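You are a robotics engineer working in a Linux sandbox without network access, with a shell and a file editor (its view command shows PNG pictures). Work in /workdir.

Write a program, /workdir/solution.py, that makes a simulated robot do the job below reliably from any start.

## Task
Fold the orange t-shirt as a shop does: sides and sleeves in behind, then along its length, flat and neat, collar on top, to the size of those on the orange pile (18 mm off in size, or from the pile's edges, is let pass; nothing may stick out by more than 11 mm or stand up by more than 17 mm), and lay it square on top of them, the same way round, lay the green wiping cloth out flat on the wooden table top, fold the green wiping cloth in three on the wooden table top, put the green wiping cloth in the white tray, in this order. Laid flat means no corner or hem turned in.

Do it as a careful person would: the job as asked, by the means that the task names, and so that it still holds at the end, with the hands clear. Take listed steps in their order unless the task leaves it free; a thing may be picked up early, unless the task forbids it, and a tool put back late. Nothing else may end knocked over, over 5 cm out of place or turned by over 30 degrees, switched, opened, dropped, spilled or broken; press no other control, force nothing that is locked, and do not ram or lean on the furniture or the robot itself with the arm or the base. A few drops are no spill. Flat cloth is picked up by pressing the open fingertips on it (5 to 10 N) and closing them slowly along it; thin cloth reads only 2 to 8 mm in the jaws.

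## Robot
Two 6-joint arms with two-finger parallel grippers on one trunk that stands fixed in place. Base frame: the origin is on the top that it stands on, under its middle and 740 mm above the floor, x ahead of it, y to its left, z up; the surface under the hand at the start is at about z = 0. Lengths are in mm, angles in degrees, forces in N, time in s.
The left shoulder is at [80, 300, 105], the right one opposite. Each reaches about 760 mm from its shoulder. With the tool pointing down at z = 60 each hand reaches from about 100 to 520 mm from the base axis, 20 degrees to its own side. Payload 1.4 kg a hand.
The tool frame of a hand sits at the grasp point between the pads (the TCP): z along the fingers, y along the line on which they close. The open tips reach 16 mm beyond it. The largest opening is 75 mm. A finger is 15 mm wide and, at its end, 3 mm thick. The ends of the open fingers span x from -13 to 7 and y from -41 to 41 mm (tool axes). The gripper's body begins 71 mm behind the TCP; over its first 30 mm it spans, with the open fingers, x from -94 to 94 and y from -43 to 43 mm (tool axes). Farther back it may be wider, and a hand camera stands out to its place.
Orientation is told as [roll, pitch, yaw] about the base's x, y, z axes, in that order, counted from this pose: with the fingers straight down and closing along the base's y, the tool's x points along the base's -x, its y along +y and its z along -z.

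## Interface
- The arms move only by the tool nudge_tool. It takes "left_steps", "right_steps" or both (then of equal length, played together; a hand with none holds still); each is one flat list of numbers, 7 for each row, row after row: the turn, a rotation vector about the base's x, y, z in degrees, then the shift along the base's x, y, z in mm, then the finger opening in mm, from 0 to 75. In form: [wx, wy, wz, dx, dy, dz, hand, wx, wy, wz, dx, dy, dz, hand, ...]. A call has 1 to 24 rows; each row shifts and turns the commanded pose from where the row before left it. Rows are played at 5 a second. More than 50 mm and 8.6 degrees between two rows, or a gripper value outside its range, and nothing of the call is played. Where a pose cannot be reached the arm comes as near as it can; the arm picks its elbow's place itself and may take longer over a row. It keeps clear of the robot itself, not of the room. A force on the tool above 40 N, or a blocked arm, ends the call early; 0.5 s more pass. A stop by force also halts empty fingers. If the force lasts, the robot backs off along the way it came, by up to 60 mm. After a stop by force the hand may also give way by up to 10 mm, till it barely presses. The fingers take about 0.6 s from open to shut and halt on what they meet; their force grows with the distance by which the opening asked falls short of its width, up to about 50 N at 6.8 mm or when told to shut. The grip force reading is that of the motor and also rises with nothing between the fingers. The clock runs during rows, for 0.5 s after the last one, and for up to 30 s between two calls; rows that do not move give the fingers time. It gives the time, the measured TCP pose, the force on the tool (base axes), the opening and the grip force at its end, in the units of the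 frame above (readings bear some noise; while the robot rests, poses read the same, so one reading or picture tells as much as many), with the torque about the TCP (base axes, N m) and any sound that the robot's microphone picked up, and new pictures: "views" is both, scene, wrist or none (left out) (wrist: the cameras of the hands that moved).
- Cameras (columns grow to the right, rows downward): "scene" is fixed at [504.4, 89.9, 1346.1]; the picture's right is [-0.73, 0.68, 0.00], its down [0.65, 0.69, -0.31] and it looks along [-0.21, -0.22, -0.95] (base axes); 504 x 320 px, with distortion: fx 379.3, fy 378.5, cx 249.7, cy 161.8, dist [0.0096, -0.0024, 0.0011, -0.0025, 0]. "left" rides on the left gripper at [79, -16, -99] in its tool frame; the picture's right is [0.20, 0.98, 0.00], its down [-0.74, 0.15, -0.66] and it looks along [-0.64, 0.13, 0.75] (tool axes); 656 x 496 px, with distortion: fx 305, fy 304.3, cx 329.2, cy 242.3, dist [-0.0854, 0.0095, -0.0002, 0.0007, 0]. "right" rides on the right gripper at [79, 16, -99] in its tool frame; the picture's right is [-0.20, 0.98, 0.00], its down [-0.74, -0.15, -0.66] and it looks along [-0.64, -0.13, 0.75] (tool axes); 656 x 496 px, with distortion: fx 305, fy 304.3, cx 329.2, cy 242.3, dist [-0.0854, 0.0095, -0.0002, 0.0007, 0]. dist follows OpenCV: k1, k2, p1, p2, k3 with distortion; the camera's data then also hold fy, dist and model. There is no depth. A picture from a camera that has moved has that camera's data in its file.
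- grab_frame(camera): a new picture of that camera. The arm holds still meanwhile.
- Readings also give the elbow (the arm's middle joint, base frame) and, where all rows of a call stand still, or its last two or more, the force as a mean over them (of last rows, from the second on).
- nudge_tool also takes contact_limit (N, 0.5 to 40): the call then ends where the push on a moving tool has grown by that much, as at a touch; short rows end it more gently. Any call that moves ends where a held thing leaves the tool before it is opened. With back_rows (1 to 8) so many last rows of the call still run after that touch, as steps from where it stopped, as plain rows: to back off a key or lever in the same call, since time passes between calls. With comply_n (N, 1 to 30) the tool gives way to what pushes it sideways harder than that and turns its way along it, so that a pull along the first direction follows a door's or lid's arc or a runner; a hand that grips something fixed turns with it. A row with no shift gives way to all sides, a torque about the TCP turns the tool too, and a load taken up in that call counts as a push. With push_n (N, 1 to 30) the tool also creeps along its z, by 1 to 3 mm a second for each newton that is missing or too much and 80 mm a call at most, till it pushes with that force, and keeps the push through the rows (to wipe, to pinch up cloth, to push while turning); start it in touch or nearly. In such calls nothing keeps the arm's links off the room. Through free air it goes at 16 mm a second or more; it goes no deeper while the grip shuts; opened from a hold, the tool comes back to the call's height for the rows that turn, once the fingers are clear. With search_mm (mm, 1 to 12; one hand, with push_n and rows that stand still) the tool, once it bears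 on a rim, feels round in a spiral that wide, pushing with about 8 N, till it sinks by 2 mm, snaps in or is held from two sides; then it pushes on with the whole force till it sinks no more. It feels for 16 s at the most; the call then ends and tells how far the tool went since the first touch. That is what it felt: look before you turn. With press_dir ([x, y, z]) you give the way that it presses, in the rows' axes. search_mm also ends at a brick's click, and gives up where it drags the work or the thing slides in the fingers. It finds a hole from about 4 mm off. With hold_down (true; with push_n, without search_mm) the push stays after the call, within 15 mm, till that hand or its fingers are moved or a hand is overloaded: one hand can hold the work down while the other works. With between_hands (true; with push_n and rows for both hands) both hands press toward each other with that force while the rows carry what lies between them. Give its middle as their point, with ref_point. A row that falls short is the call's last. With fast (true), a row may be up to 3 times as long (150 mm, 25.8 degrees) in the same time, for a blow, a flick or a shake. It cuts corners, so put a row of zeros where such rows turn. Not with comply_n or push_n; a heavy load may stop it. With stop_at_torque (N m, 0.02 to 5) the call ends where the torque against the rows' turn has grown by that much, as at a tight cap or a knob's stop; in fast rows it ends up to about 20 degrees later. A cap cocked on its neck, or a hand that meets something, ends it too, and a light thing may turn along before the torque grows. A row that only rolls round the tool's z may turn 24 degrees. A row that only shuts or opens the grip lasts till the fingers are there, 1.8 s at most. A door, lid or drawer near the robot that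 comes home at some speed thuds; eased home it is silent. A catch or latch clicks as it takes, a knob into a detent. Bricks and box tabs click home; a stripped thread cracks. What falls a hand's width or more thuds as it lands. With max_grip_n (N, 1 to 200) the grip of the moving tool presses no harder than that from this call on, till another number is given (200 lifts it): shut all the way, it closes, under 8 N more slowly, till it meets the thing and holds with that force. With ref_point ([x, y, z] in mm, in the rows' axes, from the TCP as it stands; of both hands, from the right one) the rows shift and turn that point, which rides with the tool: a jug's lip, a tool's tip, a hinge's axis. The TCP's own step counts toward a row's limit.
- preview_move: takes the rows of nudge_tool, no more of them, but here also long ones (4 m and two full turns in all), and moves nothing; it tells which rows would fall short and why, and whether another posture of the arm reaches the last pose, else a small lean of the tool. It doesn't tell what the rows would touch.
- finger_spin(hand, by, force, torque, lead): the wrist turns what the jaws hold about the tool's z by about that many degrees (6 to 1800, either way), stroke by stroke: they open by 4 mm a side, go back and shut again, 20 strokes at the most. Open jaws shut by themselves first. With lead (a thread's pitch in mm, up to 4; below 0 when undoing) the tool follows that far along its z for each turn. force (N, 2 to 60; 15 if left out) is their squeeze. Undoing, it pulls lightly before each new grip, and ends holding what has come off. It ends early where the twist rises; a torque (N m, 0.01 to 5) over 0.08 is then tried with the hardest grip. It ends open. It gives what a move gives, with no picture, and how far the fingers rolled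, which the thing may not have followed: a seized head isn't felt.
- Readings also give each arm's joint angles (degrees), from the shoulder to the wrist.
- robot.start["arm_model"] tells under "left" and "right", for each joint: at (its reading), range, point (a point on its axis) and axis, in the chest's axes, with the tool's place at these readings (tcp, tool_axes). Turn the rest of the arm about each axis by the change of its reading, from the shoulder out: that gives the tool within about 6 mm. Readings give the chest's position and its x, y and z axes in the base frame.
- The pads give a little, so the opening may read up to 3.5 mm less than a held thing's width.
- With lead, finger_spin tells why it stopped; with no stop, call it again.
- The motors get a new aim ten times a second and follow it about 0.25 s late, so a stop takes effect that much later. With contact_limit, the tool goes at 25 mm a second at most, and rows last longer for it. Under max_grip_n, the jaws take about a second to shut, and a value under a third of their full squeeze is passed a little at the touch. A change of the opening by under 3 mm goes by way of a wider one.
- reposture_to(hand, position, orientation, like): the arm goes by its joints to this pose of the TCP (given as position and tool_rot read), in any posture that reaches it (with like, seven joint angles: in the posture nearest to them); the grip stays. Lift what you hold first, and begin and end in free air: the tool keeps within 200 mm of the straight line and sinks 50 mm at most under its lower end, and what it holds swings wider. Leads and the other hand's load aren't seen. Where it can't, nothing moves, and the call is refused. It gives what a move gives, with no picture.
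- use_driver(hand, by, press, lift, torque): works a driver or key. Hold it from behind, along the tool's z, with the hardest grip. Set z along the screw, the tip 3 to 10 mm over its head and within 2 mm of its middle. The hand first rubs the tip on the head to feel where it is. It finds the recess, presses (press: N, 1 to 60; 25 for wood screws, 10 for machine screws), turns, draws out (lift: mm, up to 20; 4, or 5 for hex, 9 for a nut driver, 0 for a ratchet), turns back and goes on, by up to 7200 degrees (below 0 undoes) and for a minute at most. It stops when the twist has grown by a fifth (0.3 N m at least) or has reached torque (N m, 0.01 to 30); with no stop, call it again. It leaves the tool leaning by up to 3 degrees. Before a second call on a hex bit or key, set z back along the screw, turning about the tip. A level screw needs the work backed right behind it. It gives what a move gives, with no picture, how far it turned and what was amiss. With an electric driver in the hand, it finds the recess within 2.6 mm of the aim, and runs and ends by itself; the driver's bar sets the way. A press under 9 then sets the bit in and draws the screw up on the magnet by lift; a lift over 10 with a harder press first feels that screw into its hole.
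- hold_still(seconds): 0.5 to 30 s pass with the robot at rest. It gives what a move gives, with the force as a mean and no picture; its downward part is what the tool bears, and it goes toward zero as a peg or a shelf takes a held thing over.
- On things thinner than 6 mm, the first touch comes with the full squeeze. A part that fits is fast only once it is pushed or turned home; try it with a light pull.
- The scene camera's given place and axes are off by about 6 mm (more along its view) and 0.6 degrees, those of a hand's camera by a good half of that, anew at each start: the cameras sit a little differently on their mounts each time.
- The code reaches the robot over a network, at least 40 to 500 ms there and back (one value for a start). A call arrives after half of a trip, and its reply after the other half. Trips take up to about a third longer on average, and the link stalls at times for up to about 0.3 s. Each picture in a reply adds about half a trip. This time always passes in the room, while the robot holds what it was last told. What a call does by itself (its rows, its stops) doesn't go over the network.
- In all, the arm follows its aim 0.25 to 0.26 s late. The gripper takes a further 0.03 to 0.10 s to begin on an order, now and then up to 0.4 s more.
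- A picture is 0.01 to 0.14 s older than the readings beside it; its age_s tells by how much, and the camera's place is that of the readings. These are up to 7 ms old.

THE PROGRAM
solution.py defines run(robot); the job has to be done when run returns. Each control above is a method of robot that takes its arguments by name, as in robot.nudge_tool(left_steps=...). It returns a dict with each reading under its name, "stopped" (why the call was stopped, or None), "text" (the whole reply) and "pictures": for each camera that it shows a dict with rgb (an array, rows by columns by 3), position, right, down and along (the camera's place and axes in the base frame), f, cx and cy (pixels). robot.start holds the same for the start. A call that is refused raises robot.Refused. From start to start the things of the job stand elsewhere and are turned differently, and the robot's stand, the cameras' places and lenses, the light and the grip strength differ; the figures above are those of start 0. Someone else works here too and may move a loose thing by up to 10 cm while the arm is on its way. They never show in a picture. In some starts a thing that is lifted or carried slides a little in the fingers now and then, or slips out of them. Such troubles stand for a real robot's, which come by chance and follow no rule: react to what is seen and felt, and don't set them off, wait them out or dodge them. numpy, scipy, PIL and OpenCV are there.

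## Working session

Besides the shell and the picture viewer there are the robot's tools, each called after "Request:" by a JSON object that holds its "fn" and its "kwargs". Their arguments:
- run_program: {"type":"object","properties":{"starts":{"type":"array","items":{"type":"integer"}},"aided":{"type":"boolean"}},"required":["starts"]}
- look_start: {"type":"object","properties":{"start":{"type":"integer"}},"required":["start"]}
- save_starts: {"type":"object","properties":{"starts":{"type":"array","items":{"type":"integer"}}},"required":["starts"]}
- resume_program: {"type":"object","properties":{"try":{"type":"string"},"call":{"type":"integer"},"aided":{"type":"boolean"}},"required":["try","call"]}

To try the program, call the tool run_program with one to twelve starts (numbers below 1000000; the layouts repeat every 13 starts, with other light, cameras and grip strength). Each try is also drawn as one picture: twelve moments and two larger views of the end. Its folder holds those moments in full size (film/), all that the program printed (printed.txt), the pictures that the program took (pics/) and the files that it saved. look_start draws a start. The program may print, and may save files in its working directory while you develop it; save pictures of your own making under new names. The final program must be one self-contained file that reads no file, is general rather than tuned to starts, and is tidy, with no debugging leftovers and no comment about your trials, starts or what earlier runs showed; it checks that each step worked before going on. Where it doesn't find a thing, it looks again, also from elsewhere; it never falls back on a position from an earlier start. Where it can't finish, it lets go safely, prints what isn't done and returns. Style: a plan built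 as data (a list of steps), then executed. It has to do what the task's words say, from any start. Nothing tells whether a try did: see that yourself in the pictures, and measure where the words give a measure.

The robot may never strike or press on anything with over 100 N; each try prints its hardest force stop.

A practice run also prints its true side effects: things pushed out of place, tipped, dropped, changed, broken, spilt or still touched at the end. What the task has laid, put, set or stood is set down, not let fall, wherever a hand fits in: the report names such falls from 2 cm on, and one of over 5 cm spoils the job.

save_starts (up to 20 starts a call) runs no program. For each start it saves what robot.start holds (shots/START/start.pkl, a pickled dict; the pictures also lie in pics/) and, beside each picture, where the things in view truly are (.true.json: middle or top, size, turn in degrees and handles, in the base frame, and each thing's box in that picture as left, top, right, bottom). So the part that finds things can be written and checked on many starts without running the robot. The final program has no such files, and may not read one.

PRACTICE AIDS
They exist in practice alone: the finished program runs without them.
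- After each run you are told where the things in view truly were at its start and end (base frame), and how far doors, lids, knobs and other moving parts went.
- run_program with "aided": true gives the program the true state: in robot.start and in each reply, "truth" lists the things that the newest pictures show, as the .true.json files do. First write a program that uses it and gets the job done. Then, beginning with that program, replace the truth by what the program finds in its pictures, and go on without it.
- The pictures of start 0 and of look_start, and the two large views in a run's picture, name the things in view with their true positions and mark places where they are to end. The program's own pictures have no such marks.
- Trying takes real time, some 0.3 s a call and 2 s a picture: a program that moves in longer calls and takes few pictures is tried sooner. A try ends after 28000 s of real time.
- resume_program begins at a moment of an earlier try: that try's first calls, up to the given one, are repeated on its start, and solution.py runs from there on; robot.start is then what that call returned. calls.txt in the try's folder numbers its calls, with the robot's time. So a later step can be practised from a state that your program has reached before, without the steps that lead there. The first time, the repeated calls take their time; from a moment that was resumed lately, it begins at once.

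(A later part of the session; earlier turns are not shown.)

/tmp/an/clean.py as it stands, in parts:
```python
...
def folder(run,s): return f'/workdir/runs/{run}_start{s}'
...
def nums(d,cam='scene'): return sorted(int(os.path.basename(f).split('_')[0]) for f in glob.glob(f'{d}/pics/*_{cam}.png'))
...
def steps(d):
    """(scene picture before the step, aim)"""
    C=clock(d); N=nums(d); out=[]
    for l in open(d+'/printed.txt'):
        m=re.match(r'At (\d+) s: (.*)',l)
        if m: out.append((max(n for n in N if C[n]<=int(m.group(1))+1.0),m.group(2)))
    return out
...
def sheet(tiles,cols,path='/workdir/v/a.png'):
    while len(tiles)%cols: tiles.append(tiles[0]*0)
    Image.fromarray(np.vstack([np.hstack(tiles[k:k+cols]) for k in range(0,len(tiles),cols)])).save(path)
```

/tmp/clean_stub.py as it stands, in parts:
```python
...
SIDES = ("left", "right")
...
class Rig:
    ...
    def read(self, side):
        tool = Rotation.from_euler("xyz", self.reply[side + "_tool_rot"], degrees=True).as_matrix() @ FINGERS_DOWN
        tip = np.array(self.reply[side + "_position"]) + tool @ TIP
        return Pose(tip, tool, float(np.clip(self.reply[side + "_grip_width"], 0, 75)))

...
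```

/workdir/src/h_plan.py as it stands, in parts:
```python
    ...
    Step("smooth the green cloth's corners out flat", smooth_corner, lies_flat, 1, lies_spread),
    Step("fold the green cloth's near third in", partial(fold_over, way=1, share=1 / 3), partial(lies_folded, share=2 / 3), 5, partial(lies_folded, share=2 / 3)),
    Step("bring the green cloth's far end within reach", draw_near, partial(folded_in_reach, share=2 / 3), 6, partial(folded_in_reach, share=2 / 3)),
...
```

View /workdir/v/a.png

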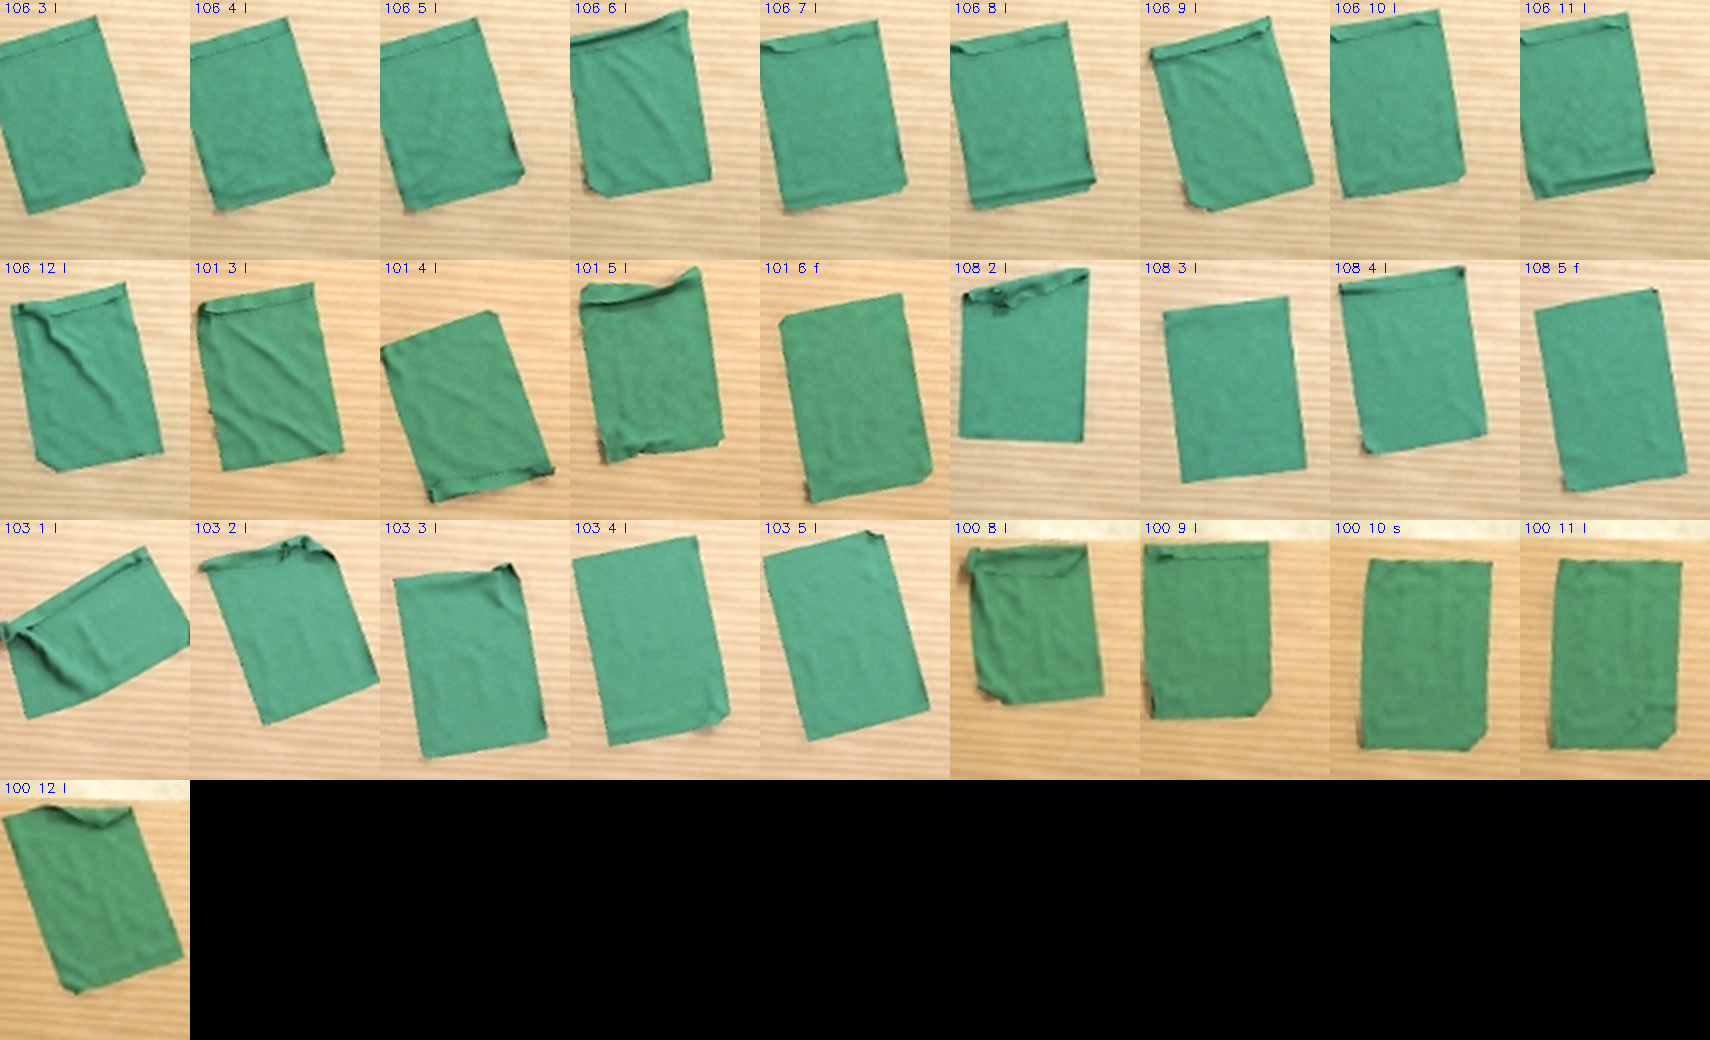

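```bash
cd /workdir && cat > /tmp/an/cw.py <<'E'
exec(open('/tmp/an/clean.py').read())
tiles=[]
for s in (100,102,103,105,106,107):
    d=folder('039',s); st=steps(d)
    for n,a in st:
        if a.startswith('smooth'):
            m,cam=min((min([x for x in nums(d,c) if x>n] or [9999]),c) for c in SIDES)
            im=np.array(Image.open(f'{d}/pics/{m:03d}_{cam}.png').convert('RGB'))[110:370,200:490]; im=(255*np.clip(im/np.percentile(im,99),0,1)**.7).astype(np.uint8)
            im=cv2.resize(im,None,fx=1.5,fy=1.5,interpolation=cv2.INTER_CUBIC); cv2.putText(im,f'{s} {cam} {m}',(3,14),0,.5,(0,0,255),1); tiles.append(im)
for s,cam in ((101,'right'),(110,'left')):
    d=folder('039',s); n=[n for n,a in steps(d) if 'near third' in a][-1]; m=min(x for x in nums(d,cam) if x>n)
    im=np.array(Image.open(f'{d}/pics/{m:03d}_{cam}.png').convert('RGB'))[110:370,200:490]; im=(255*np.clip(im/np.percentile(im,99),0,1)**.7).astype(np.uint8)
    im=cv2.resize(im,None,fx=1.5,fy=1.5,interpolation=cv2.INTER_CUBIC); cv2.putText(im,f'{s} {cam} {m}',(3,14),0,.5,(0,0,255),1); tiles.append(im)
sheet(tiles,4)
E
python3 /tmp/an/cw.py
```

```text
(no output)
```

View /workdir/v/a.png

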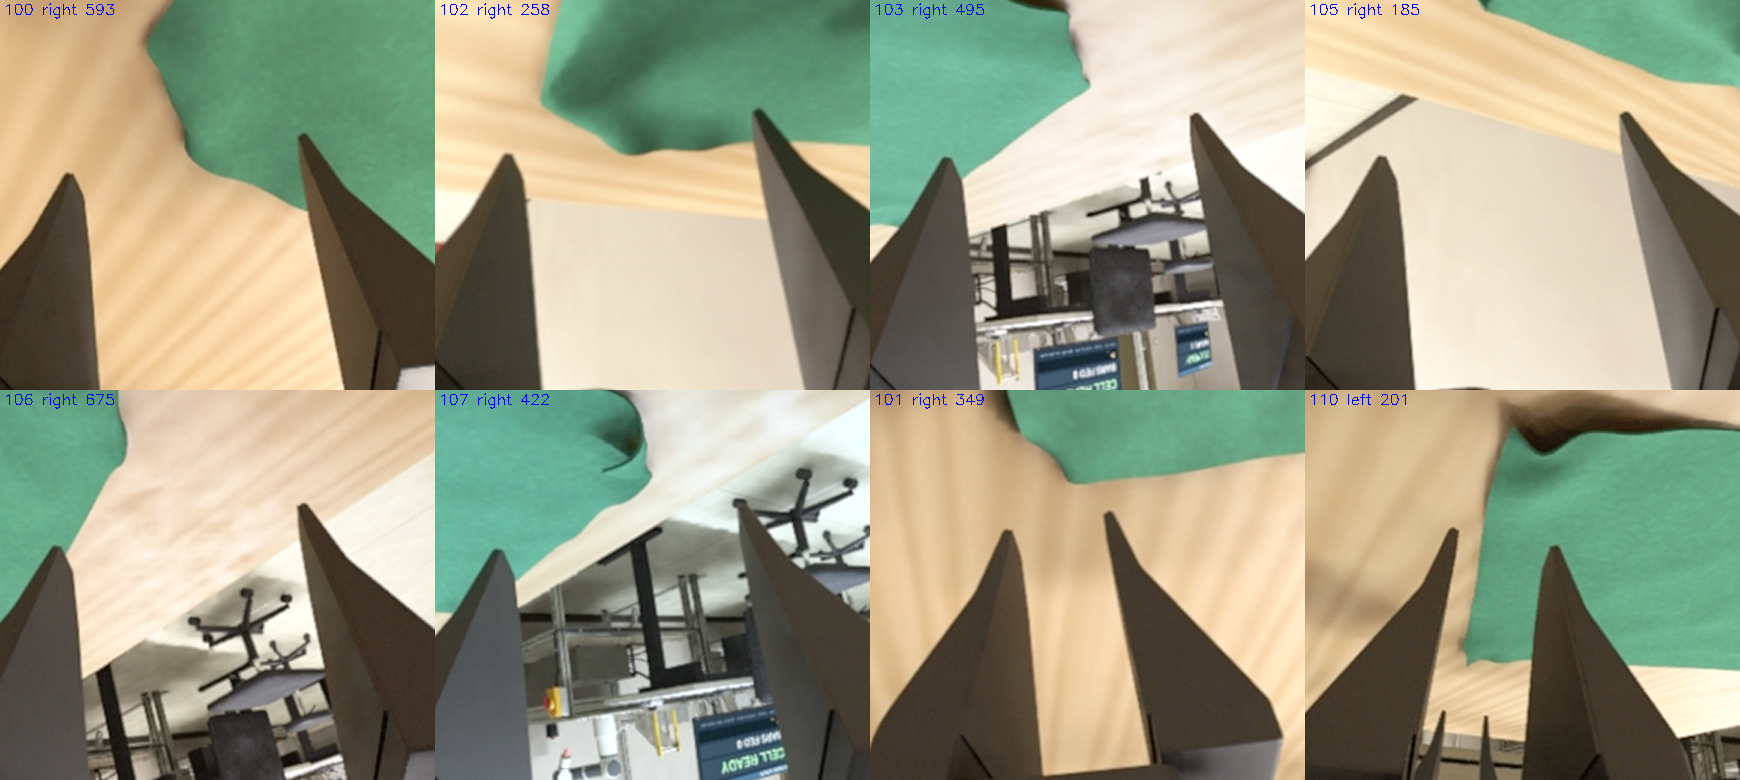

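```bash
cd /workdir && md5sum solution.py old/final_039.py && wc -l src/*.py && cat src/g_green.py
```

```text
c6aa05530e6ad12b95d6c8e101b8e416  solution.py
c6aa05530e6ad12b95d6c8e101b8e416  old/final_039.py
   172 src/a_kin.py
    61 src/b_cam.py
   273 src/c_rig.py
   332 src/d_see.py
   102 src/dev.py
    21 src/e10.py
    24 src/e11.py
    74 src/e12.py
    15 src/e13.py
    15 src/e14.py
    15 src/e15.py
     9 src/e16.py
    17 src/e17.py
    12 src/e18.py
    14 src/e19.py
    56 src/e2.py
    24 src/e20.py
    40 src/e3.py
    40 src/e4.py
    69 src/e5.py
    47 src/e6.py
    12 src/e7.py
    67 src/e8.py
    15 src/e9.py
   425 src/e_hand.py
   287 src/f_shirt.py
   485 src/g_green.py
    81 src/h_plan.py
     1 src/var.py
    90 src/x1.py
   101 src/x2.py
  2996 total


# --------------------------------------------------------- the green cloth

CLOTH_LONG, CLOTH_SHORT = 378.0, 247.0
CLOTH_AREA = CLOTH_LONG * CLOTH_SHORT
CORNERS = (45, 135, 225, 315)
TRAY_OUTLINE = ((90, 155), (-90, 155))
TRAY_RIM = 25.0
SAFE_BITE, LAYING_BITE, FOLDING_BITE = 30.0, 21.0, 16.0
THIN = Touch(outside=10, thickness=2, scoop=8, force=7, lead=1.5, least=1.4)
BRUSH = Touch(outside=36, thickness=-4, scoop=8, force=5)
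THIRDS = Touch(outside=12, thickness=4.5, scoop=14, force=6, lead=2.5, least=2.0)


class Tip:
    """A convex point of an outline, and the heading in which it points."""

    def __init__(self, patch, xy, normal=None):
        behind = patch.points[np.linalg.norm(patch.points - xy, axis=1) < 55].mean(axis=0)
        self.xy, self.normal = xy, heading_of(xy - behind) if normal is None else normal


def tips_of(patch):
    """The tips of an outline with their angles."""
    ring = ndimage.gaussian_filter1d(patch.outline, 1.2, axis=0, mode="wrap")
    back, ahead = np.roll(ring, 10, axis=0) - ring, np.roll(ring, -10, axis=0) - ring
    cosines = (back * ahead).sum(axis=1) / np.linalg.norm(back, axis=1) / np.linalg.norm(ahead, axis=1)
    angles = np.where(patch.distance(ring + (back + ahead) / 2) < 0, np.degrees(np.arccos(np.clip(cosines, -1, 1))), 180)
    sharpest = (angles < 145) & (angles == ndimage.minimum_filter1d(angles, 25, mode="wrap"))
    return [(Tip(patch, xy), angle) for xy, angle in zip(ring[sharpest], angles[sharpest])]


def hem_across(picture, cloth, start, heading):
    """How clearly a thin dark line runs over the cloth, from near `start` and about along `heading`."""
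    shade, best = np.log(cv2.GaussianBlur(picture.rgb[..., 1].astype(np.float32), (0, 0), 0.6) + 6), 0.0
    local = np.stack(np.meshgrid(np.arange(18, 110, 2.0), np.arange(-20, 21, 1.5)), axis=-1)
    for swing in range(-20, 21, 2):
        xy = (start + local @ Frame(start, heading + swing).axes).reshape(-1, 2)
        pixels = picture.project(np.column_stack([xy, np.full(len(xy), CLOTH_Z)]))
        strips = ndimage.uniform_filter1d(ndimage.map_coordinates(shade, pixels.T[::-1], order=1).reshape(local.shape[:2]), 7, axis=1)
        inside = cloth.distance(xy).reshape(strips.shape) < -5
        dips = (np.minimum(strips[:-8], strips[8:]) - strips[4:-4]) * (inside[:-8] & inside[8:])
        best = max(best, np.percentile(dips, 40, axis=1).max())
    return best


def green_in(picture):
    found = picture.patches("green", CLOTH_Z, 4000)
    return found[0] if found else None


def choose_mat(rig, pile):
    """Where the green cloth is laid out: in reach of both hands, slanting to the left as far as the pile leaves room for the left one."""
    heading = np.interp(rig.offsets.to_arm("left", pile.pose)[1], (90, 160), (3, 12))
    middle = [285, -278] + 165 * along(heading)
    return Frame(middle + np.mean([rig.offsets.at(side, middle)[0] for side in SIDES], axis=0), heading)


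def find_green(rig, job):
    """Looks at the green cloth with the right arm swung away from it."""
    def parking():
        return PARKED_AHEAD if job.green_at is None or job.green_at[1] < -470 else PARKED

    job.mat = job.mat or choose_mat(rig, job.pile)
    for _ in range(2):
        used = parking()
        cloth = seek(rig, green_in, "the green cloth", used)
        job.green_at = cloth.centre
        if parking() is used:
            break
    return cloth


def tip_grips(rig, side, cloth, tip, layers=1, line=None, least_lean=0, margin=SAFE_BITE):
    """The pinches on a tip that the arm can make, as (cost, grip, the arm's skeleton), cheapest first.

    `line` is the heading from the right hand to the left one; pinches that close across it are preferred.
    """
    arm, found = rig.arms[side], []
    radial, touch = arm.outward(tip.xy), THIN._replace(thickness=THIN.thickness + 1.5 * (layers - 1))
    if side == "left" and np.linalg.norm(tip.xy - rig.arms["right"].base[:2]) < 150:
        return found
    for heading in radial + np.arange(-110.0, 111, 10):
        skew = wrap(heading + 90 - tip.normal, 180)
        grip = TipGrip(cloth, tip.xy, tip.normal, tip.normal + skew, heading, touch, margin)
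        if grip.edge is None:
            break
        grip.least_lean = least_lean
        jaws = rig.offsets.to_arm(side, grip.jaws)
        if np.linalg.norm(jaws - arm.base[:2]) < 140 + 50 * max(math.cos(math.radians(heading - radial)), 0):
            continue
        (lean, _), room = pinching_tilt(rig, side, grip)
        if room > 5:
            cost = 0.6 * abs(skew) if line is None else 0.3 * abs(skew) + 0.6 * min(abs(wrap(heading - line - 180)), 110)
            cost += 0.7 * lean + 0.6 * max(abs(skew) - 50, 0) + 0.05 * abs(heading - radial)
            found.append((cost, grip, rig.skeleton(side, Pose(at_height(jaws, 20), tool_axes(heading, lean)))))
    return sorted(found, key=lambda choice: choice[0])


def pair_grips(choices):
    """The cheapest of both hands' choices that keep the arms apart; None if there are none."""
    for left, right in sorted(((a, b) for a in choices["left"] for b in choices["right"]), key=lambda pair: pair[0][0] + pair[1][0]):
        if spatial.distance.cdist(left[2], right[2]).min() > 121:
            return {"left": left[1], "right": right[1]}
    return None


def end_corners(cloth, heading, way=1):
    """Each hand's corner at the near end or, with way -1, at the far one."""
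    normals = {side: heading + sign * (90 + 45 * way) for side, sign in HANDED.items()}
    return {side: Tip(cloth, cloth.outermost(normal), normal) for side, normal in normals.items()}


def bluntness(cloth, heading):
    """How much cloth lies just behind its outermost point toward a heading; a whole corner gives 1."""
    reach = cloth.points @ along(heading)
    return np.count_nonzero(reach > reach.max() - 25) * cloth.grid.cell ** 2 / 920


def edge_grips(rig, cloth, tips, margin):
    """A pinch on each hand's tip; None if the arms cannot make them."""
    line = heading_of(tips["left"].xy - tips["right"].xy)
    return pair_grips({side: tip_grips(rig, side, cloth, tip, 1 + (bluntness(cloth, tip.normal) > 1.6), line, margin=margin)
                       for side, tip in tips.items()})


class Pair:
    """Both hands, holding the ends of an edge that they turn square to `heading`, if one is given.

    They lean forward, and inward by the angle `inward` from that. The hands in `across` turn till they stand at the angle given
    there to that heading, or half a turn from it; the others keep their angle to the edge.
    """

    def __init__(self, rig, grips, inward, across, heading=None):
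        self.starts = {side: rig.aim[side] for side in SIDES}
        left, right = (self.starts[side].tip[:2] for side in SIDES)
        self.rig, self.inward, self.heading = rig, inward, heading_of(left - right) - 90 if heading is None else heading
        self.centre, self.width = (left + right) / 2, np.linalg.norm(left - right)
        self.slant, self.turns = wrap(heading_of(left - right) - 90 - self.heading), {}
        for side, grip in grips.items():
            radial, relative = rig.arms[side].outward(self.starts[side].tip), wrap(grip.heading - self.heading - self.slant)
            first, angle = radial + wrap(grip.heading - radial), across.get(side, relative)
            spins = [wrap(angle + half - relative) - self.slant for half in (0, 180)[:1 + (side in across)]]
            self.turns[side] = first, min(spins, key=lambda spin: abs(spin + self.slant) + 2 * max(abs(first + spin + 25 * (side == "left")) - 96, 0))
        log("lay", "slant", round(self.slant), "width", round(self.width), {s: np.round(t) for s, t in self.turns.items()})  #dev

    def poses(self, centre, z, width, pitch, share=1.0):
        """The hands' poses when they have made that share of their turn."""
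        frame, goals = Frame(centre, self.heading + self.slant * (1 - share)), {}
        for side, sign in HANDED.items():
            xy, arm, (heading, spin) = frame.place(0, sign * width / 2), self.rig.arms[side], self.turns[side]
            heading = np.clip(heading + spin * share, arm.outward(xy) - 102, arm.outward(xy) + 102)
            room = max(np.linalg.norm(xy - arm.base[:2]) - 130, 0) / 3.5
            toward = frame.heading - self.inward * sign
            if self.inward < 30 and side == "left":
                room = max(xy[0] - 190, 35) / 2.5
            elif self.inward < 30:
                toward = min(toward, arm.outward(xy) + 28)
            goal = Pose(at_height(xy, z), pitched(tool_axes(heading), toward, min(pitch, room)), 0)
            goals[side] = self.rig.tilted(side, xy, z, self.starts[side].toward(goal, min(1.8 * share, 1)).tool, 0)
        return goals

    def follow(self, rows, speed):
        carry(self.rig, {side: [row[side] for row in rows] for side in SIDES}, speed=speed)


def lay_by_two(rig, mat, grips, way, across):
    """Lifts the cloth between both hands, draws it taut and lays it along the mat: away from the robot or, with way -1, toward it.

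    A wide hold is laid at a slant, which keeps the left arm off its near corners.
    Gives the width of the hold.
    """
    pair = Pair(rig, grips, 20 if way > 0 else 35, dict.fromkeys(across, -90), mat.heading)
    width, pitch = np.clip(pair.width - 12, min(pair.width + 6, 175), 385), 38 if way > 0 else 35
    log("way", way, "across", list(across))  #dev

    def course(width):
        """How far the cloth hangs down from hands that far apart; where they hang it up, and where they begin and end to lay it."""
        wide = np.clip((width - 250) / 40, 0, 1)
        depth = CLOTH_LONG + (CLOTH_SHORT - CLOTH_LONG) * wide - 22
        far = Frame(mat.place(depth - 158 + 25 * wide, 110 + 25 * wide), mat.heading + 13 * wide)
        stations = (45 - depth, -depth - 65 + 25 * wide, 0) if way > 0 else (45 - depth, 33, -depth - 22)
        return depth, *(rig.offsets.to_arm("right", far.place(u, -width / 2)) for u in stations)

    depth, aloft, _, _ = course(width)
    pair.follow([pair.poses(pair.centre + (aloft - pair.centre) * ease(t), 25 + depth * min(1, 1.4 * t) ** 0.8, width, pitch * t, ease(t))
                 for t in np.linspace(0, 1, 9)[1:]], 320)
    for _ in range(12):
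        width += 16
        pair.follow([pair.poses(course(width)[1], depth + 25, width, pitch)], 150)
        reached = np.linalg.norm(rig.read("left").tip - rig.read("right").tip)
        log("taut", round(width), round(reached))  #dev
        if width - reached > 19 or reached > 370:
            break
    width = min(width, reached + 8)
    depth, aloft, first, last = course(width)
    pair.heading = heading_of(way * (last - first))
    for _ in range(5):
        if not rig.can_take(pair.poses(first, depth + 25, width, pitch)):
            first = first + 10 * unit(last - first)
            log("station moved")  #dev
    pair.follow([pair.poses(aloft, depth + 25, width - 8, pitch)] * 2 + [pair.poses(first, depth + 25, width, pitch)] * 2, 320)
    heights = np.interp(np.linspace(0, 1, 11), (0, 0.3, 1), (depth + 20, depth - 45, 12 + rig.contact("left", last)))
    pair.follow([pair.poses(first + (last - first) * t, z, width, pitch) for t, z in zip(np.linspace(0, 1, 11), heights)], 260)
    grips["left"].heading = sum(pair.turns["left"])
    return width


def free_corner(picture, cloth, held, other):
    """The corner to take next, of a cloth that was laid from a wide hold at these two points.

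    Laid from a diagonal, it lies doubled and shows two tips. Only the upper one opens it; its hem runs on over the lower layer.
    """
    line, spread = Frame(held, heading_of(other - held)), cloth.area / CLOTH_AREA
    check(spread > 0.3, "the green cloth is twisted")
    if spread > (0.61 if np.linalg.norm(other - held) > 350 else 0.54):
        return Tip(cloth, cloth.outermost(line.heading - 135), line.heading - 135)
    bays = [bay for bay in cloth.bays() if bay[0] > 12 and line.local(bay[2])[:, 1].max() < -70]
    if not bays:
        xy = cloth.outermost(line.heading - 90)
        check(line.local(xy)[1] < -90, "the green cloth shows no free corner")
        return Tip(cloth, xy)
    _, notch, tips = max(bays, key=lambda bay: bay[0])
    log("hems", [(line.local(xy).round().tolist(), round(1000 * hem_across(picture, cloth, notch, heading_of(notch - xy)))) for xy in tips])  #dev
    return Tip(cloth, max(tips, key=lambda xy: hem_across(picture, cloth, notch, heading_of(notch - xy)) - 2e-5 * line.local(xy)[0]))


def next_corner(rig, mat, by_tail):
    """The right hand lets go of a wide hold and takes a free corner next to that in the left hand, leaning as far as it must.

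    Gives its grip; None if the left hand holds the cloth by its tail, and so pleats it that it cannot open.
    """
    held, other = (rig.read(side).tip[:2] + rig.offsets.at(side, rig.read(side).tip)[0] for side in SIDES)
    let_go(rig, {"right": mat.heading - 50}, 24, 25)
    rig.park({"right": PARKED["right"]})
    carry(rig, {"left": [rig.tilted("left", rig.aim["left"].tip[:2], rig.aim["left"].tip[2], tool_axes(-35), 0)]})
    picture = rig.look("scene")
    cloth = green_in(picture)
    check(cloth is not None, "the green cloth is not in sight")
    log("next", held, round(cloth.area / CLOTH_AREA, 2), other)  #dev
    if by_tail and 0.64 < cloth.area / CLOTH_AREA < 0.87:
        return None
    tip = free_corner(picture, cloth, held, other)
    for lean in (0, 15, 24, 33):
        grips = pair_grips({"left": [(0, None, rig.skeleton("left", rig.aim["left"]))],
                            "right": tip_grips(rig, "right", cloth, tip, 1, heading_of(held - tip.xy), lean)})
        if grips:
            log("took", tip.xy.round().tolist(), lean)  #dev
            pinch(rig, cloth, {"right": grips["right"]}, False)
            return grips["right"]
    raise Setback("the green cloth's free corner is out of reach")


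def lay_out(rig, mat, grips, way, across):
    """Lays the cloth from both grips, and again from the next corner as long as the hold is a wide one."""
    by_tail = not across
    for again in (True, True, True, False):
        if lay_by_two(rig, mat, grips, way, across) < 275 or not again:
            break
        grips["right"], way, across = next_corner(rig, mat, by_tail), 1, ["right"]
        if grips["right"] is None:
            return let_go(rig, {"left": mat.heading + 50}, 24, 25)
    let_go(rig, {side: mat.heading + sign * (50 if way > 0 else 150) for side, sign in HANDED.items()}, 24, 25)


def trail(rig, grip):
    """The right hand hangs the cloth from its grip and trails it over the table. Gives the cloth, its tail end and their length."""
    length = math.hypot(CLOTH_LONG, CLOTH_SHORT)
    first, last = np.array([325.0, 20.0]), np.array([285.0, -560.0])
    carry(rig, {"right": [rig.pose("right", grip.pose.tip[:2], 120, grip.heading, 0)]}, speed=300)
    stop = rig.travel({"right": rig.pose("right", (grip.pose.tip[:2] + [420, -220]) / 2, length - 60, None, 0)})
    stop = stop or rig.travel({"right": rig.pose("right", first, length, None, 0)})
    check(stop is None, stop)
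    carry(rig, {"right": [rig.pose("right", first + (last - first) * t, 16 + (length - 16) * (1 - t) ** 1.1, None, 0)
                          for t in np.linspace(0, 1, 9)[1:]]}, speed=320)
    grip.heading = rig.arms["right"].outward(last)
    grip.normal = grip.heading - 90
    kite = green_in(rig.look("scene"))
    check(kite is not None, "the trailed cloth is not in sight")
    head = rig.read("right").tip[:2] + rig.offsets.at("right", last)[0]
    end = kite.outline[np.argmax(np.linalg.norm(kite.outline - head, axis=1))]
    log("tail", end, round(np.linalg.norm(end - head)))  #dev
    return kite, Tip(kite, end), np.linalg.norm(end - head)


def take_middle(rig, side, cloth, tray):
    """Takes a cloth where it is farthest from its own edges and from the tray's rim."""
    from_rim = np.abs((np.abs(tray.frame.local(cloth.points)) - [tray.length / 2, tray.width / 2]).max(axis=1)) if tray else 999
    middle = cloth.points[np.argmax(np.minimum(-cloth.distance(cloth.points), from_rim - 35))]
    heading = rig.arms[side].outward(middle)
    grip = MiddleGrip(middle + 22 * along(heading + 90), heading + 90, 44, heading, THIN)
    pinch(rig, cloth, {side: grip}, False)
    return grip


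def take_heap(rig, cloth):
    """The right hand takes the sharpest tip of a heap, or else its middle."""
    choices = [(angle - 0.25 * np.linalg.norm(tip.xy - cloth.centre) + 0.1 * cost, grip) for tip, angle in tips_of(cloth)
               if tip.xy[1] > -700 for cost, grip, _ in tip_grips(rig, "right", cloth, tip, 3)[:1]]
    if choices:
        grip = min(choices, key=lambda choice: choice[0])[1]
        close_on(rig, cloth, {"right": grip}, False)
        if rig.read("right").opening > THIN.least:
            return grip
        let_go(rig, {"right": grip.normal}, 22, 8)
    return take_middle(rig, "right", cloth, None)


def open_up(rig, job, cloth):
    """Lays a heap out from two opposite corners, so that it shows its other two.

    The tail of the trailed cloth is a corner; trailed from there, its tail is the opposite corner.
    """
    grip = take_heap(rig, cloth)
    for enough in (385, 360, 330, 0):
        kite, tail, length = trail(rig, grip)
        side = "left" if length > enough and tip_grips(rig, "left", kite, tail, 2) else "right"
        options = tip_grips(rig, side, kite, tail, 2)
        check(options, "the green cloth's tail is out of reach")
        if side == "right":
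            let_go(rig, {"right": -90})
            grip = options[0][1]
        pinch(rig, kite, {side: options[0][1]}, False)
        if side == "left":
            return lay_out(rig, job.mat, {"left": options[0][1], "right": grip}, 1, [])
    raise Setback("the left hand cannot reach the green cloth's tail")


def lay_flat(rig, job):
    """Hangs the cloth from its near corners and draws it out on the mat; one that does not open that way is opened up anew.

    Laid away from the robot, its near corners come out whole; laid toward the robot from these, all of them do.
    """
    cloth = find_green(rig, job)
    if cloth.centre[1] > -20:
        take_middle(rig, "left", cloth, job.tray)
        return put_down(rig)
    spread, corners = cloth.area / CLOTH_AREA, end_corners(cloth, job.mat.heading)
    span, blunt = np.linalg.norm(corners["left"].xy - corners["right"].xy), max(bluntness(cloth, tip.normal) for tip in corners.values())
    opening = spread > min(0.42 + 0.12 * len(job.lays), 0.8) and span > 120 and len(job.lays) < 9
    grips = opening and edge_grips(rig, cloth, corners, LAYING_BITE if spread > 0.75 else SAFE_BITE)
    log("green", cloth.centre, round(spread, 2), [t.xy.round().tolist() for t in corners.values()], round(span), round(blunt, 2), job.lays, bool(grips))  #dev
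    job.green_at = job.mat.origin
    if not grips:
        job.lays = []
        return open_up(rig, job, cloth)
    whole = abs(span - CLOTH_SHORT + 9) < 18 and blunt < 1.44
    usable = spread > 0.85 and abs(span - CLOTH_SHORT + 9) < 36 and job.lays[-2:] == [1, 1]
    way = -1 if spread > 0.75 and (whole or usable) and job.lays[-1:] != [-1] else 1
    job.lays, job.smoothings = job.lays + [way], job.smoothings + (way < 0)
    pinch(rig, cloth, grips, False)
    lay_out(rig, job.mat, grips, way, SIDES)


def smooth_corner(rig, job):
    """Brushes out the corner that is turned in most."""
    cloth = find_green(rig, job)
    heading = box_frame(cloth, job.mat.heading)[0].heading
    normal = max(heading + np.array(CORNERS), key=lambda corner: bluntness(cloth, corner))
    reach, choices = cloth.points @ along(normal), []
    crease = cloth.points[reach > reach.max() - 5].mean(axis=0)
    for side, arm in rig.arms.items():
        for skew in range(-30, 31, 15):
            radial = arm.outward(crease)
            grip = Grip(crease, normal + skew, 36 / math.cos(math.radians(skew)), radial + wrap(normal + skew + 90 - radial, 180), BRUSH)
            (lean, _), room = pinching_tilt(rig, side, grip)
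            if room > 5 and np.linalg.norm(crease - arm.base[:2]) > 200:
                choices.append((abs(skew) + 0.7 * lean, side, grip))
    check(choices, "the green cloth's corner is out of reach")
    _, side, grip = min(choices, key=lambda choice: choice[0])
    brush_out(rig, side, cloth, grip)


def lies_as_oblong(rig, job, share, slack, corner_slack=0):
    """The cloth's frame if it lies along the mat with whole corners, its full width and a share of its length; else None."""
    cloth = find_green(rig, job)
    frame, length, width = box_frame(cloth, job.mat.heading)
    gap = cloth.distance([frame.place(u * length / 2, v * width / 2) for u in (-1, 1) for v in (-1, 1)]).max()
    blunt = max(bluntness(cloth, frame.heading + corner) for corner in CORNERS)
    flaws = (abs(length * CLOTH_SHORT / width - CLOTH_LONG * share) + 3, abs(width - CLOTH_SHORT), gap - 8 - corner_slack,
             25 * (blunt - 1) - corner_slack, 250 * (1 - cloth.area / length / width))
    log("oblong", round(share, 2), slack, job.mat.local(frame.origin), round(frame.heading), round(length), round(width), np.array(flaws))  #dev
    return frame if max(flaws) < slack else None


def lies_spread(rig, job, slack=26, corner_slack=0):
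    """Whether the cloth lies open on the mat, where both hands can fold it."""
    frame = lies_as_oblong(rig, job, 1, slack, corner_slack)
    return (frame is not None and abs(frame.heading - job.mat.heading) < 8 + slack
            and np.all(np.abs(job.mat.local(frame.origin) - [-15, 15]) < np.array([26, 42]) + slack))


def lies_flat(rig, job, corner_slack=0):
    return lies_spread(rig, job, np.interp(job.smoothings, (1, 5), (12, 20)), corner_slack)


def lies_folded(rig, job, share):
    return lies_as_oblong(rig, job, share, 30) is not None


def folded_in_reach(rig, job, share):
    """Whether the left hand reaches the folded cloth's far end, and the right hand its near end."""
    frame = lies_as_oblong(rig, job, share, 30)
    if frame is None:
        return False
    left, right = (np.linalg.norm(frame.place(sign * (share * CLOTH_LONG / 2 - 35), 100 * sign) - rig.arms[side].base[:2]) for side, sign in HANDED.items())
    log("reach", round(left), round(right))  #dev
    return left < 592 and right > 186


def fold_over(rig, job, way, share):
    """Both hands turn a share of the cloth's length over: its near end away from the robot or, with way -1, its far end toward it."""
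    cloth = find_green(rig, job)
    frame, length, _ = box_frame(cloth, job.mat.heading)
    grips = edge_grips(rig, cloth, end_corners(cloth, frame.heading, way), FOLDING_BITE)
    check(grips, "the green cloth's corners are out of reach")
    pinch(rig, cloth, grips, False)
    inward, pitch = (180, 0) if way > 0 else (45, 24)
    landing = rig.offsets.to_arm("left", frame.place(way * ((2 * share - 0.5) * length - 36), 105))
    angle = min((-90, -60, -45, -30), key=lambda angle: round(rig.tilted("left", landing, 20, tool_axes(frame.heading + angle)).tip[2]))
    pair = Pair(rig, grips, inward, {"left": angle, "right": -90})
    radii = {side: (share - 0.5) * length - way * frame.local(grip.jaws)[0] - 5 for side, grip in grips.items()}
    radius, ahead = np.mean(list(radii.values())), way * frame.axes[0]
    log("radii", {s: round(r) for s, r in radii.items()})  #dev

    def poses(t):
        centre = pair.centre + 2 * radius * ease(t) * ahead
        z = 8 + 7 * t + 0.85 * radius * math.sin(math.pi * t)
        return {side: pose.shifted(at_height(2 * (radii[side] - radius) * ease(t) * ahead, rig.contact(side, pose.tip)))
                for side, pose in pair.poses(centre, z, pair.width + 8 * min(3 * t, 1), pitch * t, ease(t)).items()}

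    pair.follow([poses(t) for t in np.linspace(0, 1, 11)[1:]], 150)
    settle(rig, poses(1), frame.heading, True)
    let_go(rig, {side: heading_of(ahead) + 10 * way * sign for side, sign in HANDED.items()}, 22, 45)


def draw_near(rig, job):
    """Presses on the folded cloth and tows it to the near end of the mat, along a line through its middle so that it does not turn."""
    frame, length, width = box_frame(find_green(rig, job), job.mat.heading)
    way = job.mat.place(length / 2 - 224, 42) - frame.origin
    start = frame.origin + way / (np.abs(frame.axes @ way) / [length / 2 - 28, width / 2 - 30]).max()
    slide(rig, "right", [(start + way * t, frame.heading) for t in np.linspace(0, 1, 7)], 150)


def find_tray(rig):
    """The tray, and the pictures in which it was seen; the left arm may hide a part of it in each."""
    tray, xy, pictures = Block("white", TRAY_OUTLINE, 0.0, TRAY_RIM), TABLE.points(), []
    within = (xy[..., 0] > 90) & (xy[..., 1] < 440) & (np.linalg.norm(xy - rig.arms["left"].base[:2], axis=2) < 600)

    def tray_in(picture):
        pictures.append(picture)
        white = np.any([seen.mapped((seen.score["white"] > 0) & (seen.bright > 80), 20) for seen in pictures], axis=0)
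        filled = picture.mapped(picture.score["green"] > 0, 20) & (xy[..., 1] > 90)
        wood = np.any([seen.mapped(seen.wood, 20) for seen in pictures], axis=0) & ~white
        if len(pictures) < 2 or tray.search((white + 0.5 * (filled & ~white)) * within, wood, np.arange(-44, 45, 4)) < 0.35:
            return None
        align(tray, [Sighting(seen, "white") for seen in pictures])
        return tray

    return seek(rig, tray_in, "the tray", PARKED_RIGHT), pictures


def into_tray(rig, job):
    """Both hands lift the folded cloth by its near corners and draw it out in the tray."""
    job.tray, cloth = find_tray(rig)[0], find_green(rig, job)
    frame, length, _ = box_frame(cloth, job.mat.heading)
    berth = Berth(job.tray, 4.0, TRAY_RIM + 4, (-9, -2))
    berth.survey(rig, 60, {"right": -117})
    grips = {side: CornerGrip(cloth, frame, -length / 2, side, 40, 28, THIRDS) for side in SIDES}
    pinch(rig, cloth, grips, False)
    hand_over(rig, grips, frame, length, berth, 0, {"left": tool_axes(0, -20), "right": tool_axes(0)})
    let_go(rig, {side: job.tray.frame.heading + 90 * sign for side, sign in HANDED.items()}, 22, 8)


def is_in_tray(rig, job):
    """Whether the green cloth lies wholly inside the tray's rim, about as large as when it was folded."""
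    if job.tray is None:
        return False
    tray, pictures = find_tray(rig)
    seen = [cloth for cloth in map(green_in, pictures) if cloth is not None]
    check(seen, "the green cloth is not in sight")
    beyond = max((np.abs(tray.frame.local(cloth.outline)) - [tray.length / 2, tray.width / 2]).max() for cloth in seen)
    log("beyond the tray", round(beyond), tray.pose, [round(3 * cloth.area / CLOTH_AREA, 2) for cloth in seen])  #dev
    return beyond < 8 and max(cloth.area for cloth in seen) < 0.45 * CLOTH_AREA
```

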